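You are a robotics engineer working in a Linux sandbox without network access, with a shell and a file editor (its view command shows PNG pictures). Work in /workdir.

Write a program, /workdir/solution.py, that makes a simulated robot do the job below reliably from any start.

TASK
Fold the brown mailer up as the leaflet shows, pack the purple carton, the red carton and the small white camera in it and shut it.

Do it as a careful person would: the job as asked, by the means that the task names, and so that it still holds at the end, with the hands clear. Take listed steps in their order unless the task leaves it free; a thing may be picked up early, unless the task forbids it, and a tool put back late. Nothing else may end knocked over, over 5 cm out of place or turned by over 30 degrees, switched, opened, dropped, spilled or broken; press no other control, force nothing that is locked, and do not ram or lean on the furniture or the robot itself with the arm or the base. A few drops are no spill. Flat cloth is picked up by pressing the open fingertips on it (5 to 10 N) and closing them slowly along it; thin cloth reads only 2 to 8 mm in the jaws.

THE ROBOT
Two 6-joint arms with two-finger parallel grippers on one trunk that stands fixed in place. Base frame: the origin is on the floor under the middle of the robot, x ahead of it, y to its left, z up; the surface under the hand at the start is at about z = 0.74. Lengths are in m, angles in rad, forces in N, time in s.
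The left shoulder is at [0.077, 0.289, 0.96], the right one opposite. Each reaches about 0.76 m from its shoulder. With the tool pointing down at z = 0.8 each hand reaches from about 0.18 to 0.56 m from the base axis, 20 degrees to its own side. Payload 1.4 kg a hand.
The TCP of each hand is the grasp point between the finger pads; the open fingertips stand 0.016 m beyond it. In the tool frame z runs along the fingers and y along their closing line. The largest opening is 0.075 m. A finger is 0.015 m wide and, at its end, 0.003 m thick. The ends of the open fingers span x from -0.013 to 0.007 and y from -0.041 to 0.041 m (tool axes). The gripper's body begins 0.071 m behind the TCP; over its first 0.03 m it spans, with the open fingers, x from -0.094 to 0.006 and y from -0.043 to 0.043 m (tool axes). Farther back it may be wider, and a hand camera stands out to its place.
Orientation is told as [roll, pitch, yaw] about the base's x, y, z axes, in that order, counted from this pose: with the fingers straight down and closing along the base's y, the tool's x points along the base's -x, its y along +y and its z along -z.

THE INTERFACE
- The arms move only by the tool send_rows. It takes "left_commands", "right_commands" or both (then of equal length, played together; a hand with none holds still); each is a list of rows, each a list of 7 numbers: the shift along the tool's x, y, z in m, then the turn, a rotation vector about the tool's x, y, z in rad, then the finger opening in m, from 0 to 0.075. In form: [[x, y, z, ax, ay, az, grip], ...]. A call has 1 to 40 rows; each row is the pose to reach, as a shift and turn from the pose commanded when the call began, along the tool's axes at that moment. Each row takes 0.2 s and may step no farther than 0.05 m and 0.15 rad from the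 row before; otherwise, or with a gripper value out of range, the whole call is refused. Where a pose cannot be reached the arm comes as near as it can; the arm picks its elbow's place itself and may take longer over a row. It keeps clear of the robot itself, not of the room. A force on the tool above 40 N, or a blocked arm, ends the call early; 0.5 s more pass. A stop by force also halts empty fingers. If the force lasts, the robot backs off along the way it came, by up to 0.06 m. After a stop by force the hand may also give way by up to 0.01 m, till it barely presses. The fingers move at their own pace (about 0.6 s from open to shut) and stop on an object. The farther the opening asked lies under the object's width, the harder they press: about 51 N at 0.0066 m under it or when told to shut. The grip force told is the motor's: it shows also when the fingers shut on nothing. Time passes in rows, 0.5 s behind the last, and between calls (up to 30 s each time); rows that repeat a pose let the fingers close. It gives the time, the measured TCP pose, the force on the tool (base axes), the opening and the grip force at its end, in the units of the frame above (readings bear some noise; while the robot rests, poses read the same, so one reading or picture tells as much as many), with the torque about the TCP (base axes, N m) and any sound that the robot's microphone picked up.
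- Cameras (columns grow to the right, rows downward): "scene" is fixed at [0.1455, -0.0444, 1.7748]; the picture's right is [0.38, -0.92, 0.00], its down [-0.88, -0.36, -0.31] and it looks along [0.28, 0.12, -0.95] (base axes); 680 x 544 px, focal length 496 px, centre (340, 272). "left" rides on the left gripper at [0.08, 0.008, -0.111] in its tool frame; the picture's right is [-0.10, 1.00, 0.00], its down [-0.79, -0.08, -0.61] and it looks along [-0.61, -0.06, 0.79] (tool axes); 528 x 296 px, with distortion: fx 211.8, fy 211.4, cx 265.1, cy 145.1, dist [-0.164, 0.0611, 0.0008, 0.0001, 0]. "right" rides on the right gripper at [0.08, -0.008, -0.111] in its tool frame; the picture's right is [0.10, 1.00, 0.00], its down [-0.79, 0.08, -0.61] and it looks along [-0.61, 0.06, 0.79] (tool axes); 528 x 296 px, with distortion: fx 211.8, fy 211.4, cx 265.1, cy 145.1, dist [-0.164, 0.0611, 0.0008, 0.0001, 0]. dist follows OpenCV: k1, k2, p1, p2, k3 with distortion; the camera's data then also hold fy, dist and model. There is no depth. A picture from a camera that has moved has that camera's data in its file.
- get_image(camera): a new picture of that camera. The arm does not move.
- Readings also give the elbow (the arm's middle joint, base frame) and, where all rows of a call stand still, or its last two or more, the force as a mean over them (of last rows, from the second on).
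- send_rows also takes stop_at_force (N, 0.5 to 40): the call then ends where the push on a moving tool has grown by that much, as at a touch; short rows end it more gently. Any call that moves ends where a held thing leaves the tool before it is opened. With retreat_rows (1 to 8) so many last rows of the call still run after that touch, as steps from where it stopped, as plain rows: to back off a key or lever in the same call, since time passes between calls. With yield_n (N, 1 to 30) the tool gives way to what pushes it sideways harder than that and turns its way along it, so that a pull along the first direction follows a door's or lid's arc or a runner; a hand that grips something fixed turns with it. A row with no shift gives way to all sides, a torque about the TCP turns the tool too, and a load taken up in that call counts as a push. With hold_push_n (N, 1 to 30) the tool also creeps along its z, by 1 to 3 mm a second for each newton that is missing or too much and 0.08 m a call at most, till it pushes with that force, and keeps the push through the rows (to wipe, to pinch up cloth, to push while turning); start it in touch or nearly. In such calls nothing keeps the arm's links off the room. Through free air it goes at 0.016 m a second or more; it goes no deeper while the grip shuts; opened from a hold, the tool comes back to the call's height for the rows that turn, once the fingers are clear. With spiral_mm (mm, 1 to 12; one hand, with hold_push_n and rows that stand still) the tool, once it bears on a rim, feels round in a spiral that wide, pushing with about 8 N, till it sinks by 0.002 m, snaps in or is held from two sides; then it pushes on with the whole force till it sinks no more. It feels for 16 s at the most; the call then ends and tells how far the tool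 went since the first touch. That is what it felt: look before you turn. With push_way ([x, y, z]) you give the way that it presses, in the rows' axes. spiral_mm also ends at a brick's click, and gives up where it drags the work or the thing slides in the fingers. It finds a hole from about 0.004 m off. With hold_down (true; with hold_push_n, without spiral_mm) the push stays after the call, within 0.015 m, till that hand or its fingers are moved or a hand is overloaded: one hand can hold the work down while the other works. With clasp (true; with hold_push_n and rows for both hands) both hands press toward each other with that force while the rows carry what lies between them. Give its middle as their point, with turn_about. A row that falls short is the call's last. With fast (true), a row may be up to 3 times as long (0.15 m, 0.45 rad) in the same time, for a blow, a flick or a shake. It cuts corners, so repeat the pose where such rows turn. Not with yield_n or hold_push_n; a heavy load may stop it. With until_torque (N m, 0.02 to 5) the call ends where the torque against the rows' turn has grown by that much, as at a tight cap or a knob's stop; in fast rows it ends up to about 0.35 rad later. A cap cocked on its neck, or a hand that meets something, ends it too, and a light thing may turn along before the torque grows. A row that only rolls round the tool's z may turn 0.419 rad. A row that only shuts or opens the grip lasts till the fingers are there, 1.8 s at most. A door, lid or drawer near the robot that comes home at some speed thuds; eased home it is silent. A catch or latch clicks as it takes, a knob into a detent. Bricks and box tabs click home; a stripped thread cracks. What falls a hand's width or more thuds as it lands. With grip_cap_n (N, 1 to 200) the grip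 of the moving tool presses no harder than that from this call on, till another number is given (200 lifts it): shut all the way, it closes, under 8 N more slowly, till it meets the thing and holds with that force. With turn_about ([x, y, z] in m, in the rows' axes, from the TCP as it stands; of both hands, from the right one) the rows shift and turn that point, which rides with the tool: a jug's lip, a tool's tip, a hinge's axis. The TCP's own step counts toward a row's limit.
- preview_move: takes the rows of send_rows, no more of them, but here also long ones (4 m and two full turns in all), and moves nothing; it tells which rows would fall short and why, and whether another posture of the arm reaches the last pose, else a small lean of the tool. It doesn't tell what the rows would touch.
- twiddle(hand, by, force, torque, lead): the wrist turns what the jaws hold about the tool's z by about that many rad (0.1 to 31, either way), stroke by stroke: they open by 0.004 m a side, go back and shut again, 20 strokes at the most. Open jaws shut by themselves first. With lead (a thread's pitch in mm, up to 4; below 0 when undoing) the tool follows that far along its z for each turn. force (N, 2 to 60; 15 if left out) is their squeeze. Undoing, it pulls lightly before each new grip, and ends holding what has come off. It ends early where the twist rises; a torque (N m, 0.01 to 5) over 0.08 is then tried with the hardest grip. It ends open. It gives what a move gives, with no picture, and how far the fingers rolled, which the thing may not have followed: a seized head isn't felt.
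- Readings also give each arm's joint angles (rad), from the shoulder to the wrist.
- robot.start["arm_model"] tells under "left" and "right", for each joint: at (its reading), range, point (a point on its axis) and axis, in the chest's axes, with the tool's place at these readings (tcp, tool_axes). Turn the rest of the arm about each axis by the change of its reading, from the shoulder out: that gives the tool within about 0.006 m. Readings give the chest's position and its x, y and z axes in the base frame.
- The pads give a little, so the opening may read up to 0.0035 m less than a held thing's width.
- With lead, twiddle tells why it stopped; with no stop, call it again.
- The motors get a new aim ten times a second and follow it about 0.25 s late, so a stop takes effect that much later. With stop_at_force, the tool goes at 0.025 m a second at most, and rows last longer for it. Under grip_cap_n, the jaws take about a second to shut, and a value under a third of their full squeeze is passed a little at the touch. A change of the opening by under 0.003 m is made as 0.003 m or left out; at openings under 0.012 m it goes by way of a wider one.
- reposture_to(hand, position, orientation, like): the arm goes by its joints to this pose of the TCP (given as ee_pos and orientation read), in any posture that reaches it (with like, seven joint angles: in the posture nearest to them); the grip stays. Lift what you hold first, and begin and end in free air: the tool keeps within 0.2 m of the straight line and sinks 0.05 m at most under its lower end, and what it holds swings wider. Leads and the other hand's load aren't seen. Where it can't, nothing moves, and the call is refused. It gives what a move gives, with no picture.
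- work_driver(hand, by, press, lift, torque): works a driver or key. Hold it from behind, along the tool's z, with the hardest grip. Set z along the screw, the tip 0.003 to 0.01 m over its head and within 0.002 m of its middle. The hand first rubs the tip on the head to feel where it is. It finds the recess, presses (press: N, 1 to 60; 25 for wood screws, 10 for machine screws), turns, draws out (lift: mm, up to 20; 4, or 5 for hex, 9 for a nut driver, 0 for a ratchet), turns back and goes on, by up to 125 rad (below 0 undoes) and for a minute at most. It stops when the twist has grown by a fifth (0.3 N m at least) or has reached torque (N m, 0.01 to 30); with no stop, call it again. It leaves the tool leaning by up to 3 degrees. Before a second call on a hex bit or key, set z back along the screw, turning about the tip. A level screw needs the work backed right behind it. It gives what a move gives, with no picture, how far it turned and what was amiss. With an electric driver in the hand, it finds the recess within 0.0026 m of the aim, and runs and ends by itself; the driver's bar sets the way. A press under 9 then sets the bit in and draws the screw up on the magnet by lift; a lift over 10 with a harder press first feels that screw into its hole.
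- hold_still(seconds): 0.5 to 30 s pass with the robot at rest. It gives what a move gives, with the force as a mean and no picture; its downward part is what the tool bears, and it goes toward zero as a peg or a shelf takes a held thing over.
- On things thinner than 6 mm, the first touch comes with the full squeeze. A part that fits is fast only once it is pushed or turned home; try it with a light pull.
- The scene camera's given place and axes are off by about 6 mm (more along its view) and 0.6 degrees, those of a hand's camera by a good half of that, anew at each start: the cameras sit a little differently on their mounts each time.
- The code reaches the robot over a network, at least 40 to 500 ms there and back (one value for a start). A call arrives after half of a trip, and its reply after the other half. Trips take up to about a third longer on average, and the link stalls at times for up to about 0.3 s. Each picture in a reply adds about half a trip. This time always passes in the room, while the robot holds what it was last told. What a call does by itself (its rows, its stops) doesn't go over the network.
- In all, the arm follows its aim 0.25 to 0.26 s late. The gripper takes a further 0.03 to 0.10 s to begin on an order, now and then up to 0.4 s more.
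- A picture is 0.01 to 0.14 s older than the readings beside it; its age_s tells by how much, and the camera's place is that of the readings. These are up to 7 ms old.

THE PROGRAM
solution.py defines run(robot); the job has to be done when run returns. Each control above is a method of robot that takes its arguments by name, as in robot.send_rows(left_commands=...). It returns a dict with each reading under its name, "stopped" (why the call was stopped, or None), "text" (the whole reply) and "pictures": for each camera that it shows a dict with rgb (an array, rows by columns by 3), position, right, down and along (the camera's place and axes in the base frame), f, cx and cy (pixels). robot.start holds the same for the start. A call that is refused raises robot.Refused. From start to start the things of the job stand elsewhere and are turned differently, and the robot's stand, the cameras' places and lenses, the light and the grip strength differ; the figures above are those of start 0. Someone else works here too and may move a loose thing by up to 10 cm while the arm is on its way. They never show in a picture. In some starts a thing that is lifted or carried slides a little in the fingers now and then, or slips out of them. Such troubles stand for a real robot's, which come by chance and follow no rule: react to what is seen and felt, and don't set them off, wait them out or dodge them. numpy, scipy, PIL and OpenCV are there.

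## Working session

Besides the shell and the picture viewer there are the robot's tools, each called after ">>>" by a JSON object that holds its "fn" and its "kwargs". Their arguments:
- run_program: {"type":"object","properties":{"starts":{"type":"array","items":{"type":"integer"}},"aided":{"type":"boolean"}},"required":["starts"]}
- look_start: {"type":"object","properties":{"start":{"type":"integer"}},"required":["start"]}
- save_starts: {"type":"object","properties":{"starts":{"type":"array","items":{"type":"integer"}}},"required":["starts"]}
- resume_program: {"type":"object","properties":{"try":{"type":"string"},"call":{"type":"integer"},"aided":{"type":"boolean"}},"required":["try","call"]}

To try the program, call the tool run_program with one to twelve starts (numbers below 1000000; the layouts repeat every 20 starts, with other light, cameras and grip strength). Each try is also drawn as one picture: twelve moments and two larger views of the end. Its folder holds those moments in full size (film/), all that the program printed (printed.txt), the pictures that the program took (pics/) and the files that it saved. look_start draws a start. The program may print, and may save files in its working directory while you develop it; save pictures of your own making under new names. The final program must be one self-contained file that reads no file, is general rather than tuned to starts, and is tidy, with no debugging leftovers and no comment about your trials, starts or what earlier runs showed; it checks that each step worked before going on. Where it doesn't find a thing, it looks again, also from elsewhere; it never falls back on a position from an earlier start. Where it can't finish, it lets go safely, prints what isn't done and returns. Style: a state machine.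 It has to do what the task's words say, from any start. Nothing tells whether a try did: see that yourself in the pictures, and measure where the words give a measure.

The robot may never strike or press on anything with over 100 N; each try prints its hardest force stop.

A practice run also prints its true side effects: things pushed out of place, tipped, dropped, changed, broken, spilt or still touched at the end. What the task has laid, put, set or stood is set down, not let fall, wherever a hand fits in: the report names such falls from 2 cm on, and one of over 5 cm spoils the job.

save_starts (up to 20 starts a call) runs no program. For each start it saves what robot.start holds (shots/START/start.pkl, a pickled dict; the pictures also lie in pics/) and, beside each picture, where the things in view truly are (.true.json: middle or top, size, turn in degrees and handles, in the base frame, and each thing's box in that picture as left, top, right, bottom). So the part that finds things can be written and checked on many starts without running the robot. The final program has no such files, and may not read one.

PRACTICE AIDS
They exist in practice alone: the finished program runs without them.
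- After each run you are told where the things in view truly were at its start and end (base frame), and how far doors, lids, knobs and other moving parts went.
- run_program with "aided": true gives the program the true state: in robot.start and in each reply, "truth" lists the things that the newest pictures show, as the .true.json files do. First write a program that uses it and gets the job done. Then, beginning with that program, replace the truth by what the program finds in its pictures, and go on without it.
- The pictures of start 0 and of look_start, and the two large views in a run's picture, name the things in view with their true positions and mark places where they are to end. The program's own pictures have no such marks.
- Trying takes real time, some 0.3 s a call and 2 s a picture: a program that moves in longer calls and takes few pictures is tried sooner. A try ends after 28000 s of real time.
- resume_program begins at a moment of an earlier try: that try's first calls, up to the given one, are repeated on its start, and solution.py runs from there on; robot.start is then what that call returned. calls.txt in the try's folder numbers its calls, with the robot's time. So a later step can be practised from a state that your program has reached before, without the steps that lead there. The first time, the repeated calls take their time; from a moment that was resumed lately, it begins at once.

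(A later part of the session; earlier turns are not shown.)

```bash
cd /workdir && cat src/c_model.py src/d_calib.py
```

```text
# ---------------------------------------------------------------- the mailer

CARD = 2.6      # thickness; the mailer's measures are in mm


def corner(centre, radius, first, last):
    return [(centre[0] + radius * np.cos(a), centre[1] + radius * np.sin(a)) for a in np.radians(np.linspace(first, last, 5))]


def cut_panels():
    """The flat blank: u runs towards the lid, v to the left.

    Each panel has its parent, a point and the axis of its crease, and an outline that starts with the crease.
    """
    panels = {
        "base": (None, (0, 0), (0, 0), [(-61.5, -103.5), (61.5, -103.5), (61.5, 103.5), (-61.5, 103.5)]),
        "front": ("base", (-61.5, 0), (0, 1),
                  [(-61.5, -99.7), (-61.5, 99.7), (-132, 99.7), *corner((-132, 0), 10, 90, -90), (-132, -99.7)]),
        "back": ("base", (61.5, 0), (0, -1), [(61.5, 99.7), (61.5, -99.7), (132.5, -99.7), (132.5, 99.7)]),
        "lid": ("back", (132.5, 0), (0, -1), [(132.5, 92), (132.5, -92), (252, -92), (252, 92)]),
        "tuck": ("lid", (252, 0), (0, -1),
                 [(252, 88), (252, -88), *corner((297, -68), 20, -90, 0), *corner((297, 68), 20, 0, 90)]),
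    }
    for side, sign in SIDES.items():
        for name, parent, crease, outline in [
            ("front ear", "front", 99.7, [(-130.5, 99.7), (-64.5, 99.7), (-64.5, 156), (-116, 156), (-130.5, 130)]),
            ("back ear", "back", 99.7, [(64.5, 99.7), (130.5, 99.7), (130.5, 130), (116, 156), (64.5, 156)]),
            ("outer", "base", 103.5, [(-61.5, 103.5), (61.5, 103.5), (61.5, 174.5), (-61.5, 174.5)]),
            ("top", side + " outer", 174.5, [(-58, 174.5), (58, 174.5), (58, 181.5), (-58, 181.5)]),
            ("inner", side + " top", 181.5, [(-58, 181.5), (58, 181.5), (56, 250), (-56, 250)]),
            ("wing", "lid", 92, [(134, 92), (245, 92), (225, 153), (187, 153), (168, 143), (152, 128), (140, 111)]),
        ]:
            outline = [(u, sign * v) for u, v in outline]
            if sign < 0:
                outline = outline[1::-1] + outline[:1:-1]
            panels[f"{side} {name}"] = (parent, (0, sign * crease), (sign, 0), outline)
    return {name: (parent, np.array([*point, CARD / 2]) * MM, np.array([*axis, 0.0]), np.array(outline) * MM)
            for name, (parent, point, axis, outline) in panels.items()}


PANELS = cut_panels()


def panel_frames(base, angles):
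    """For each panel, the pose that takes it from its place in the flat blank to the base frame."""
    frames = {"base": base}
    for name, (parent, point, axis, _) in PANELS.items():
        if parent:
            turn = rot(axis * angles.get(name, 0.0) * DEG)
            frames[name] = frames[parent] @ pose(point - turn @ point, turn)
    return frames


def on_table(x, y, yaw):
    return pose([x, y, TABLE], rot_z(yaw))


# ---------------------------------------------------------------- pictures

class View:
    """A picture with the place of its camera."""

    def __init__(self, picture, hand=None):
        self.rgb, self.hand = picture["rgb"], hand
        self.focal = np.array([picture["f"], picture.get("fy", picture["f"])])
        self.centre = np.array([picture["cx"], picture["cy"]])
        self.dist = np.array(picture.get("dist", np.zeros(5)))
        u, _, v = np.linalg.svd(np.array([picture["right"], picture["down"], picture["along"]]).T)
        self.given = pose(picture["position"], u @ v)
        if hand:
            self.joints, self.width = hand.joints + hand.bend(hand.joints, hand.heading), hand.width
            self.seat = inverse(hand.chain.forward(hand.joints)) @ self.given
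        self.place = self.expected()
        logs = np.log(cv2.GaussianBlur(self.rgb.astype(np.float32), (0, 0), 0.8) + 4)
        self.light = logs.mean(axis=2)
        self.warmth = logs @ np.float32([1, -1.5, 0.5])     # higher on card than on the table, in light and shade
        self.yellow = logs[..., 0] - logs[..., 2]
        self.free = ~self.own_gripper()

    def expected(self):
        if not self.hand:
            return self.given
        return self.hand.chain.forward(self.joints + self.hand.offset) @ self.seat @ nudge(self.hand.mount)

    def project(self, points, place=None):
        local = carry(inverse(self.place if place is None else place), points)
        depth = np.maximum(local[..., 2], 1e-3)
        x, y = local[..., 0] / depth, local[..., 1] / depth
        k1, k2, p1, p2, _ = self.dist
        r2 = np.minimum(x * x + y * y, 9.0)
        scale = 1 + k1 * r2 + k2 * r2 * r2
        flat = np.stack([x * scale + 2 * p1 * x * y + p2 * (r2 + 2 * x * x),
                         y * scale + p1 * (r2 + 2 * y * y) + 2 * p2 * x * y], axis=-1)
        return np.clip(flat * self.focal + self.centre, -5000, 5000)

    def shows(self, pixels):
        """Which of these pixels are in the picture and not on the camera's own gripper."""
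        seen = np.all((pixels > 6) & (pixels < np.array(self.free.shape[::-1]) - 6), axis=-1)
        seen[seen] = self.free[pixels[seen, 1].astype(int), pixels[seen, 0].astype(int)]
        return seen

    def own_gripper(self):
        """Mask of the pixels that the camera's own gripper covers."""
        mask = np.zeros(self.rgb.shape[:2], np.uint8)
        if self.hand:
            for sign in (1, -1):
                finger = np.array([(7, 0, 16), (7, 3, 16), (-8, 0, 16), (7, 0, -70), (7, 27, -60), (-94, 0, -60),
                                   (-94, 25, -60), (7, 27, -75)]) * MM
                pixels = self.project((finger + [0, self.width / 2, 0]) * [1, sign, 1], self.seat @ nudge(self.hand.mount))
                cv2.fillConvexPoly(mask, cv2.convexHull(pixels.astype(np.int32)), 1)
            mask[222:, 130:400] = 1
            mask = cv2.dilate(mask, np.ones((17, 17), np.uint8))
        return mask > 0


def sample(image, pixels):
    return map_coordinates(image, [pixels[..., 1], pixels[..., 0]], order=1, mode="nearest")


def blank_rim():
    """Points along the rim of the flat blank, and their outward directions."""
    outlines = [(outline / MM).astype(np.float32) for *_, outline in PANELS.values()]
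    points, normals = [], []
    for outline in outlines:
        for a, b in zip(outline, np.roll(outline, -1, axis=0)):
            count = max(1, int(np.linalg.norm(b - a) / 4))
            normal = unit([b[1] - a[1], a[0] - b[0]])
            for point in a + (b - a) * ((np.arange(count) + 0.5) / count)[:, None]:
                if all(cv2.pointPolygonTest(other, tuple(point + normal * out), False) < 0
                       for other in outlines for out in (2, 5, 8)):
                    points.append([*point, CARD])
                    normals.append([*normal, 0])
    return np.array(points) * MM, np.array(normals)


RIM, RIM_OUT = blank_rim()
STEP_KERNEL = np.r_[np.linspace(0.4, 1, 8), 0, -np.linspace(1, 0.4, 8)] / 5.6


def find_steps(image, pixels, normals, radius, highest):
    """Offset along each normal, and height, of the best downward step in an image."""
    along = np.arange(-radius - 4, radius + 4.01, 0.5)
    tangents = normals[:, ::-1] * [-1, 1]
    profile = 0
    for aside in (-2, 0, 2):
        line = (pixels + aside * tangents)[:, None] + normals[:, None] * along[:, None]
        profile = profile + sample(image, line) / 3
    steps = np.lib.stride_tricks.sliding_window_view(profile, len(STEP_KERNEL), axis=1) @ STEP_KERNEL
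    steps[steps > highest] = 0
    along = along[8:-8]
    best = (steps * np.exp(-(along / radius) ** 2 / 2)).argmax(axis=1)
    height = steps[np.arange(len(best)), best]
    weight = np.maximum(steps - 0.7 * height[:, None], 0) * (np.abs(along - along[best][:, None]) < 2.1)
    return (weight * along).sum(axis=1) / (weight.sum(axis=1) + 1e-9), height


def search_blank(view):
    """Rough pose of the flat blank as this picture has it, and the share of its rim that shows there."""
    cell, reach = 0.004, 4
    xs, ys = np.arange(-0.1, 0.95, cell), np.arange(-0.6, 0.7, cell)
    pixels = view.project(grid(xs, ys)).astype(np.float32)
    warmth = cv2.GaussianBlur(cv2.remap(view.warmth, pixels[..., 0], pixels[..., 1], cv2.INTER_LINEAR), (0, 0), 1)
    seen = view.shows(pixels)
    steps = []
    for angle in np.arange(16) * np.pi / 8:
        shift = np.round(np.array([np.cos(angle), np.sin(angle)]) * reach).astype(int)
        step = np.roll(warmth, shift, (0, 1)) - np.roll(warmth, -shift, (0, 1))
        valid = np.roll(seen, shift, (0, 1)) & np.roll(seen, -shift, (0, 1))
        steps.append(np.where(valid, np.where(step < 0.17, np.clip(step / 0.06, -0.5, 1), 0) - 0.2, 0).astype(np.float32))
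    rows, columns = slice(65, 175), slice(90, 230)      # where the mailer's middle may lie
    best = (-1, None)
    for yaw in np.radians(np.arange(-45, 46, 3)):
        cells = np.round(RIM[::2] @ rot_z(yaw).T / cell).astype(int)
        ways = np.round((np.arctan2(RIM_OUT[::2, 1], RIM_OUT[::2, 0]) + yaw) * 8 / np.pi).astype(int) % 16
        score = sum(steps[way][rows.start + i:rows.stop + i, columns.start + j:columns.stop + j]
                    for (i, j, _), way in zip(cells, ways)) / len(cells)
        i, j = np.unravel_index(score.argmax(), score.shape)
        if score[i, j] > best[0]:
            best = (score[i, j], on_table(xs[rows][i], ys[columns][j], yaw))
    return best[::-1]


def fit_to_blank(view, blank):
    """The camera's place in the frame of the flat blank, how sure that is, and the number of rim points that agree."""
    start = inverse(blank) @ view.place
    change = np.zeros(6)
    for radius in (14, 14, 10, 7, 5, 4, 3, 3):
        place = start @ nudge(change)
        pixels = view.project(RIM, place)
        tangents = view.project(RIM + np.cross(RIM_OUT, [0, 0, MM]), place) - pixels
        normals = tangents[:, ::-1] * [1, -1] / (np.linalg.norm(tangents, axis=1)[:, None] + 1e-9)
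        normals *= np.sign(((view.project(RIM + RIM_OUT * MM, place) - pixels) * normals).sum(axis=1))[:, None]
        seen = view.shows(pixels)
        offsets, heights = find_steps(view.warmth, pixels, normals, radius, 0.16)
        seen &= heights > 0.03
        slopes = np.stack([((view.project(RIM, start @ nudge(change + d * 1e-4)) - pixels) * normals).sum(axis=1) / 1e-4
                           for d in np.eye(6)], axis=1)
        prior = np.diag(1 / np.repeat([0.01, 0.05], 3) ** 2) * radius ** 2 / 4
        weights = seen * 1.0
        for _ in range(6):
            knowledge = slopes.T @ (weights[:, None] * slopes)
            step = np.linalg.solve(knowledge + prior, slopes.T @ (weights * offsets) - prior @ change)
            misses = offsets - slopes @ step
            weights = seen / (1 + (4 * misses / radius) ** 2)
        change += step
    spread = np.linalg.inv(knowledge / 9 + prior * 0.01)
    return start @ nudge(change), spread, int((seen & (np.abs(misses) < 1)).sum())


FINGERTIP = np.array([6, 0.7, 16]) * MM       # the corner that stands highest in the hand's picture


def find_fingertips(views):
    """Pixels of the two fingertips, which stay dark in all of a hand's pictures."""
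    view = views[0]
    bright = np.max([cv2.GaussianBlur(v.rgb[..., 0].astype(np.float32), (0, 0), 0.6) for v in views], axis=0)
    found = []
    for sign in (1, -1):
        point = (FINGERTIP + [0, view.width / 2, 0]) * [1, sign, 1]
        left, top = np.round(view.project(point, view.seat)).astype(int) - 20
        patch = cv2.resize(bright[top:top + 52, left:left + 40], None, fx=4, fy=4, interpolation=cv2.INTER_CUBIC)
        dark = np.percentile(patch[-40:], 15)
        rows = np.percentile(patch[:80], 30)
        _, labels = cv2.connectedComponents((patch < 0.55 * dark + 0.45 * rows).astype(np.uint8))
        counts = np.bincount(labels[-8:].ravel(), minlength=2)
        ys, xs = np.nonzero(labels == 1 + counts[1:].argmax())
        if len(ys) > 500 and ys.min() > 4:
            apex = np.array([xs[ys < ys.min() + 6].mean(), ys.min()])
            found.append((point, (apex + 0.5) / 4 - 0.5 + [left, top]))
    return found


def blank_in(sighting):
    """The pose of the flat blank that a sighting gives."""
    view, place, _ = sighting
    seen = view.expected() @ inverse(place)
    return on_table(*seen[:2, 3], rotvec(seen[:3, :3])[2])


def apart(a, b):
    """How far the rim of the mailer moves, in mm, between two poses of it."""
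    step = gap(a, b)
    return (np.linalg.norm(step[:3]) + 0.15 * np.linalg.norm(step[3:])) / MM


def calibrate(hands, sightings, blank):
    """Fit joint offsets, camera mounts and the blank's pose to the sightings of the blank. Returns that pose."""
    tips = {hand: find_fingertips([view for view, *_ in sightings if view.hand is hand]) for hand in hands}
    seats = {view.hand: view for view, *_ in sightings}
    weights = [np.linalg.inv(np.linalg.cholesky(spread + np.diag(np.repeat([0.001, 0.002], 3) ** 2)))
               for _, _, spread in sightings]
    usual = np.r_[[0.1, 0.1, 0.3], np.tile(np.repeat([0.03, 0.03, 0.003, 0.006], 3), len(hands))]

    def apply(values):
        for hand, part in zip(hands, values[3:].reshape(-1, 12)):
            hand.offset, hand.mount = part[:6], part[6:]
        return blank @ nudge([values[0], values[1], 0, 0, 0, values[2]])

    def misses(scaled):
        base = apply(scaled * usual)
        result = [scaled]
        result += [weight @ gap(view.expected(), base @ place) for (view, place, _), weight in zip(sightings, weights)]
        result += [(pixel - seats[hand].project(point, seats[hand].seat @ nudge(hand.mount))) / 0.7
                   for hand in hands for point, pixel in tips[hand]]
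        return np.concatenate(result)

    return apply(least_squares(misses, np.zeros(len(usual)), loss="soft_l1", f_scale=2, ftol=1e-4).x * usual)


def grid(xs, ys, height=0.0):
    return np.stack([*np.meshgrid(xs, ys, indexing="ij"), np.full((len(xs), len(ys)), TABLE + height)], axis=-1)


def usual(view, image, points):
    """The median of an image over those of the points that the view shows."""
    pixels = view.project(points)
    return np.median(sample(image, pixels[view.shows(pixels)]))


def free_beside(view, blank):
    """How far the table is free from the middle of the flat blank towards the side of the view's hand."""
    aside = np.arange(0.255, 0.37, 0.002)
    ground = grid(np.arange(0.31, 0.39, 0.004), blank[1, 3] + view.hand.sign * aside, 0.02)
    pixels = view.project(ground)
    seen = view.shows(pixels) & (np.abs(carry(inverse(blank), ground)[..., 1]) > 0.255)
    warmer = seen * (sample(view.warmth, pixels) - usual(view, view.warmth, carry(blank, RIM + 0.012 * RIM_OUT)))
    taken = warmer > max(0.05, 0.4 * np.percentile(warmer, 97))
    share = np.convolve(taken.sum(axis=0) / np.maximum(seen.sum(axis=0), 5), np.ones(5) / 5, "same")
    return aside[share > 0.5].min(initial=aside[-1])


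def choose_place(view, blank, lane):
    """Where to work: in the middle of the lane and within good reach, with the lid clear of anything white behind it."""
    cell = 0.002
    xs, ys = np.arange(0.45, 0.78, cell), blank[1, 3] + np.arange(-0.1, 0.25, cell)
    pixels = view.project(grid(xs, ys))
    card = usual(view, view.yellow, carry(blank, RIM - 0.01 * RIM_OUT))
    white = view.shows(pixels) & (sample(view.yellow, pixels) < card - 0.25) & (ys > blank[1, 3] + 0.06)
    blocked = np.maximum.accumulate(cv2.morphologyEx(white.astype(np.uint8), cv2.MORPH_OPEN, np.ones((7, 7))), axis=0)
    room = np.minimum(cv2.distanceTransform(1 - blocked, cv2.DIST_L2, 3) * cell / MM, 99)

    def place(nearer, aside, yaw):
        return on_table((402 - 0.5 * yaw - nearer) * MM, lane + aside * MM, yaw * DEG)

    def cost(option):
        rim = carry(place(*option), RIM[RIM[:, 0] > 0.15])
        clear = sample(room, (rim[:, 1::-1] - [ys[0], xs[0]]) / cell).min()
        return np.abs(option) @ (0.2, 0.2, 0.5) + 4 * max(0, 8 - clear)

    return place(*min(product((0, 6, 12), range(0, -17, -4), range(0, -17, -1)), key=cost))
```

```bash
cd /workdir && cat src/d_fit.py src/d_things.py; cat dev/v.sh dev/l.sh dev/k.sh dev/p.sh; cat dev/g.sh
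```

```text
# ---------------------------------------------------------------- seeing the folded mailer

def panel_edges():
    """Points along each panel's outline in the flat blank: the panel's number, the point and the outward direction."""
    numbers, points, outward = [], [], []
    for number, (*_, outline) in enumerate(PANELS.values()):
        for a, b in zip(outline, np.roll(outline, -1, axis=0)):
            count = round(np.linalg.norm(b - a) / 0.005)
            for share in (np.arange(count) + 0.5) / max(count, 1):
                numbers.append(number)
                points.append([*(a + share * (b - a)), CARD / 2 * MM])
                outward.append(unit([b[1] - a[1], a[0] - b[0], 0]))
    return np.array(numbers), np.array(points), np.array(outward)


def panel_chart():
    """For each panel, the square millimetres of the flat blank that it covers."""
    chart = np.zeros((len(PANELS), 640, 640), np.uint8)
    for layer, (*_, outline) in zip(chart, PANELS.values()):
        cv2.fillPoly(layer, [np.round(outline[:, ::-1] / MM + 300).astype(np.int32)], 1)
    return chart > 0


EDGE_PANEL, EDGE_POINT, EDGE_OUT = panel_edges()
CHART = panel_chart()
LOOSE = ("front", "back", "lid", "left wing", "right wing")     # once folded, these shift a little on their own


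def first_hits(frames, origin, points):
    """The panel that the ray to each point meets first, or -1, and how far along the way to the point that is."""
    start = np.einsum("pi,pij->pj", origin - frames[:, :3, 3], frames[:, :3, :3])[:, None]
    rays = (points - origin) @ frames[:, :3, :3]
    share = (CARD / 2 * MM - start[..., 2]) / (rays[..., 2] + 1e-12)
    cells = np.clip((start[..., :2] + share[..., None] * rays[..., :2]) / MM + 300.5, 0, 639).astype(int)
    share = np.where(CHART[np.arange(len(frames))[:, None], cells[..., 0], cells[..., 1]] & (share > 0), share, np.inf)
    return np.where(np.isfinite(share.min(axis=0)), share.argmin(axis=0), -1), share.min(axis=0)


class Evidence:
    """How well a picture bears out the edges that the mailer would show in it."""

    def __init__(self, view):
        self.view = view
        self.images = {blur: cv2.GaussianBlur(np.dstack([view.warmth, view.light]), (0, 0), blur) for blur in (0.7, 2.5)}

    def edges(self, box, angles):
        """Pixels, normals and lengths of the edges in view, which of them stand against the room, and by how much their inner side is darker."""
        view, frames = self.view, panel_frames(box, angles)
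        frames = np.array([frames[name] for name in PANELS])
        origin, turns = view.place[:3, 3], frames[EDGE_PANEL, :3, :3]
        points = np.einsum("nij,nj->ni", turns, EDGE_POINT) + frames[EDGE_PANEL, :3, 3]
        seen = view.shows(view.project(points))
        own, points, outward, turns = EDGE_PANEL[seen], points[seen], np.einsum("nij,nj->ni", turns[seen], EDGE_OUT[seen]), turns[seen]
        facing = frames[:, :3, 2] * np.sign(((origin - frames[:, :3, 3]) * frames[:, :3, 2]).sum(axis=1))[:, None]
        facing = np.vstack([facing, UP])
        distance = np.linalg.norm(points - origin, axis=1)[:, None]
        across = np.cross(np.cross(outward, turns[:, :, 2]), points - origin) / distance
        length = np.linalg.norm(across, axis=1)[:, None] + 1e-9
        across *= np.sign((across * outward).sum(axis=1))[:, None] / length
        aside = across * distance * 0.009
        (inner, outer), (_, beyond) = (np.split(part, 2) for part in first_hits(frames, origin, np.vstack([points - aside, points + aside])))
        joined = np.abs(beyond - 1) < 0.035
        alike = (facing[own] * facing[outer]).sum(axis=1) > 0.93
        shown = (inner == own) & np.where(joined, ~alike, beyond > 1)
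        rim = facing[own] * np.sign((facing[own] * across).sum(axis=1))[:, None]
        points = points + CARD / 2 * MM * np.where(joined[:, None], facing[own] + facing[outer], rim)
        pixels = view.project(points[shown])
        normals = view.project((points + aside)[shown]) - pixels
        weights = (length / distance)[:, 0] * np.where(joined, 0.5, 1) * 0.25
        darker = facing[outer, 2].clip(0) - facing[own, 2].clip(0)
        return pixels, normals / np.linalg.norm(normals, axis=1)[:, None], weights[shown], (outer < 0)[shown], darker[shown]

    def scores(self, box, angles, blur):
        pixels, normals, weights, free, darker = self.edges(box, angles)
        if not len(pixels):
            return pixels, weights, weights
        lines = np.float32(pixels + np.array([-1, 1])[:, None, None] * normals * (1 + blur))
        inside, outside = cv2.remap(self.images[blur], lines[..., 0], lines[..., 1], cv2.INTER_LINEAR)
        warmth, light = (inside - outside).T
        shaded = np.abs(darker) > 0.25
        colour = np.tanh(warmth / 0.09)
        shade = np.tanh(np.where(shaded, -np.sign(darker) * light, np.abs(light)) / 0.35)
        return pixels, weights, np.where(free, np.where(shaded, 0.5 * colour + 0.7 * shade, colour), shade) - 0.2

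    def score(self, box, angles, blur):
        _, weights, scores = self.scores(box, angles, blur)
        return weights @ scores


def climb(score, values, steps, blur):
    """Change one value at a time by its step for as long as that raises the score."""
    values, best = np.array(values, float), score(values, blur)
    for _ in range(12):
        start = best
        for change in np.diag(steps):
            for way in (change, -change):
                before = best
                while (trial := score(values + way, blur)) > best:
                    values, best = values + way, trial
                if best > before:
                    break
        if best == start:
            break
    return values


def fit_mailer(pictures, box, angles, sought, reach):
    """The mailer's pose, within reach mm of the one expected, and its angles, and the share of its edges that the pictures bear out."""
    loose = list(dict.fromkeys([*sought, *(name for name in LOOSE if name in angles)]))
    expected = np.array([0, 0, 0, *(angles.get(name, 0) for name in loose)])

    def shape(values):
        return box @ nudge([values[0] * MM, values[1] * MM, 0, 0, 0, values[2] * DEG]), {**angles, **dict(zip(loose, values[3:]))}

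    def score(values, blur):
        return sum(picture.score(*shape(values), blur) for picture in pictures) - 0.02 * np.abs(values - expected).sum()

    def best(options, blur, count=1):
        return sorted(options, key=lambda values: -score(values, blur))[:count]

    def refine(values):
        for size, blur in ((2, 2.5), (1, 0.7), (0.4, 0.7)):
            for name in sought:
                at = np.arange(len(values)) == 3 + loose.index(name)
                tried = np.arange(0, 121, 4) if blur > 1 else values[at] + np.arange(-12, 13, 1.5)
                values, = best((np.where(at, angle, values) for angle in tried), blur)
            values = climb(score, values, size * np.array([1, 1, 0.5] + [1.5] * len(loose)), blur)
        return values

    shifts = np.arange(-reach, reach + 1, 6)
    turns = np.arange(-(reach // 20), reach // 20 + 1) * 5
    starts = best((np.r_[place, expected[3:]] for place in product(shifts, shifts, turns)), 2.5, 1 + reach // 30)
    values = max(map(refine, starts), key=lambda values: score(values, 0.7))
    weights, scores = np.hstack([picture.scores(*shape(values), 0.7)[1:] for picture in pictures])
    return *shape(values), weights @ scores / max(weights.sum(), 60)


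# ---------------------------------------------------------------- seeing the things

class Thing(NamedTuple):
    name: str
    side: str           # the hand that takes it
    size: Sequence      # length, width and height in mm
    floor: float        # the height it is set down at
    warmth: Sequence    # the range of its colour, counted from the table's
    yellow: Sequence


THINGS = [Thing("purple carton", "right", (75, 48, 16), CARD, (0.28, 9), (-9, -0.35)),
          Thing("red carton", "right", (75, 48, 16), CARD + 16, (0.42, 9), (-0.05, 9)),
          Thing("small white camera", "left", (62, 52, 28), CARD, (-0.1, 0.3), (-0.9, -0.27))]
CUBE = np.array(list(product((-0.5, 0.5), (-0.5, 0.5), (0, 1))))


def likeness(view, thing, ground):
    """How much each pixel has a thing's colour, from 0 to 1; ground is points of which a good part show the bare table."""
    pixels = view.project(ground)
    warmth, yellow = (sample(image, pixels[view.shows(pixels)]) for image in (view.warmth, view.yellow))
    table = (yellow > np.percentile(yellow, 50))
    table &= warmth <= np.median(warmth[table])
    result = 1
    for image, usual, (low, high) in ((view.warmth, warmth, thing.warmth), (view.yellow, yellow, thing.yellow)):
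        image = image - np.median(usual[table])
        result = result * np.clip(np.minimum(image - low, high - image) / 0.16 + 0.5, 0, 1)
    return result


def outline_match(view, like, thing, place, margin):
    """How well a thing's outline at this place divides its colour from the rest of the picture, up to 1."""
    hull = cv2.convexHull(np.float32(view.project(carry(place, CUBE * thing.size * MM))))[:, 0]
    sides, middle = np.roll(hull, -1, axis=0) - hull, hull.mean(axis=0)
    rim = hull + sides * np.linspace(0.1, 0.9, 9)[:, None, None] - middle
    pixels = middle + rim * np.array([0.5, 1 - margin, 1 + margin])[:, None, None, None]
    core, inside, outside = sample(like, pixels)
    match = np.where(view.shows(pixels).all(axis=0), (0.3 * core + 0.7 * inside) - outside, 0.35)
    return np.average(match.mean(axis=0), weights=np.linalg.norm(sides, axis=1) + 1e-6)


def search_thing(view, thing, xs, ys, allowed):
    """The likeliest pose of a thing on the allowed part of a grid on the table, and how well it matches."""
    like = likeness(view, thing, grid(xs[xs > 0.3], ys))
    pixels = view.project(grid(xs, ys, thing.size[2] / 2 * MM))
    above = sample(like, pixels) * view.shows(pixels)
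    spots = allowed * (cv2.GaussianBlur(above, (0, 0), 4) - cv2.GaussianBlur(above, (0, 0), 10))
    peaks = np.argwhere((spots == cv2.dilate(spots, np.ones((7, 7)))) & (spots > 0.05))

    def score(values, margin):
        return outline_match(view, like, thing, on_table(*values), margin) - 0.08 * np.sin(values[2]) ** 4

    found = [(0, None)]
    for i, j in sorted(peaks, key=lambda peak: -spots[tuple(peak)])[:5]:
        for yaw in np.radians([-60, -20, 20, 60]):
            values = (xs[i], ys[j], yaw)
            for size, margin in ((4, 0.3), (2, 0.15), (0.7, 0.08)):
                values = climb(score, values, size * np.array([MM, MM, 2 * DEG]), margin)
            found.append((score(values, 0.12), on_table(*values[:2], np.arctan(np.tan(values[2])))))
    return max(found, key=lambda option: option[0])[::-1]
#!/bin/bash
# vision summary of a run: dev/v.sh RUN [FROM] [TO]
cd /workdir; sed -n "/^CK ${2:-locate}/,/^CK ${3:-zzz}/p" runs/$1*/out.txt | grep -E '^CK|see |glance|TROUBLE|DONE|\*\*|belief|inside|fit [1-9]|>>|held' | sed -E 's/^CK ([a-z_0-9]*) ([0-9]*) t=.*/\1@\2/; s/ +/ /g; s/(err \[[^]]*\]).*/\1/; s/see (left|right) //; s/(left|right) //g; s/'"'"'//g; s/\{\} //; s/\[ /[/g; s/ \]/]/g; s/\. / /g; s/\.\]/]/g; s/moved /m/; s/ err / /; s/glance //; s/; the commanded.*//' | cut -c1-130 | paste -sd' '
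#!/bin/bash
# dev/l.sh RUN FROM TO : condensed log between two checkpoints
cd /workdir; sed -n "/^CK $2/,/^CK ${3:-zzz}/p" runs/$1*/out.txt | grep -v 'sight' | sed -E 's/ +/ /g; s/\[ /[/; s/ \]/]/; s/ err / /; s/ x-?0\.0//; s/box=0/b=/; s/~ settle /~/; s/^ //; s/(-?[0-9]+)\.[0-9]*([] ])/\1\2/g; s/(-?[0-9]+)\.[0-9]*([] ])/\1\2/g; s/; the commanded.*//' | cut -c1-${4:-140} | paste -sd'|' | sed 's/|CK /\n/g; s/ |/|/g'
#!/bin/bash
# lock phases of a run
cd /workdir; for d in runs/$1*; do echo "$d: $(sed -n '/rolled\*/,/^CK\|TROUBLE/p' $d/out.txt | grep -v 'fit \|sight' | sed -E 's/ +/ /g; s/ err \[[^]]*\] x0.0//; s/ [lr][FB]E=[0-9]*//g; s/ [lr]W=-?[0-9]*//g; s/box=0/b=/; s/; the commanded.*//; s/^ //' | cut -c1-90 | paste -sd'|')"; done
#!/bin/bash
# prise statistics of a run
cd /workdir; for d in runs/$1*; do echo "$d $(grep -E '^CK (crease|front_w)|touch|rocked' $d/out.txt | sed -E 's/ +/ /g; s/\[ /[/g; s/ \]/]/g; s/box=[^ ]*//; s/ t=.*//; s/0\.0([0-9]{2})[0-9]*/\1/; s/^ rocked \[[^]]*\] \[[^]]*\]/>/; s/touch //' | cut -c1-70 | paste -sd'|')"; done
#!/bin/bash
# compact replica summary: dev/g.sh EXP specs...
cd /workdir; python3 dev/rep.py "$@" > tmp/r.txt 2>&1
python3 - <<'P'
import re
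st=''; out=''; fl={}
def flush():
    global out,fl
    print(out,' '.join(f'{k}={v}' for k,v in fl.items())); out=''; fl={}
for l in open('/workdir/tmp/r.txt'):
    for k,v in re.findall(r'!(\S+)=(-?\d+)',l): fl[st+':'+k]=min(int(v),fl.get(st+':'+k,99))
    if l.startswith('=='): flush(); out=l.strip()[:40]+' ::'
    elif l.startswith('--'): st=l.split()[1]
    elif l.startswith(('TROUBLE','DONE','Trace')) or 'Error' in l:
        if l[:25] not in out: out+=' '+l.strip()[:110]+' |'
flush()
P
```

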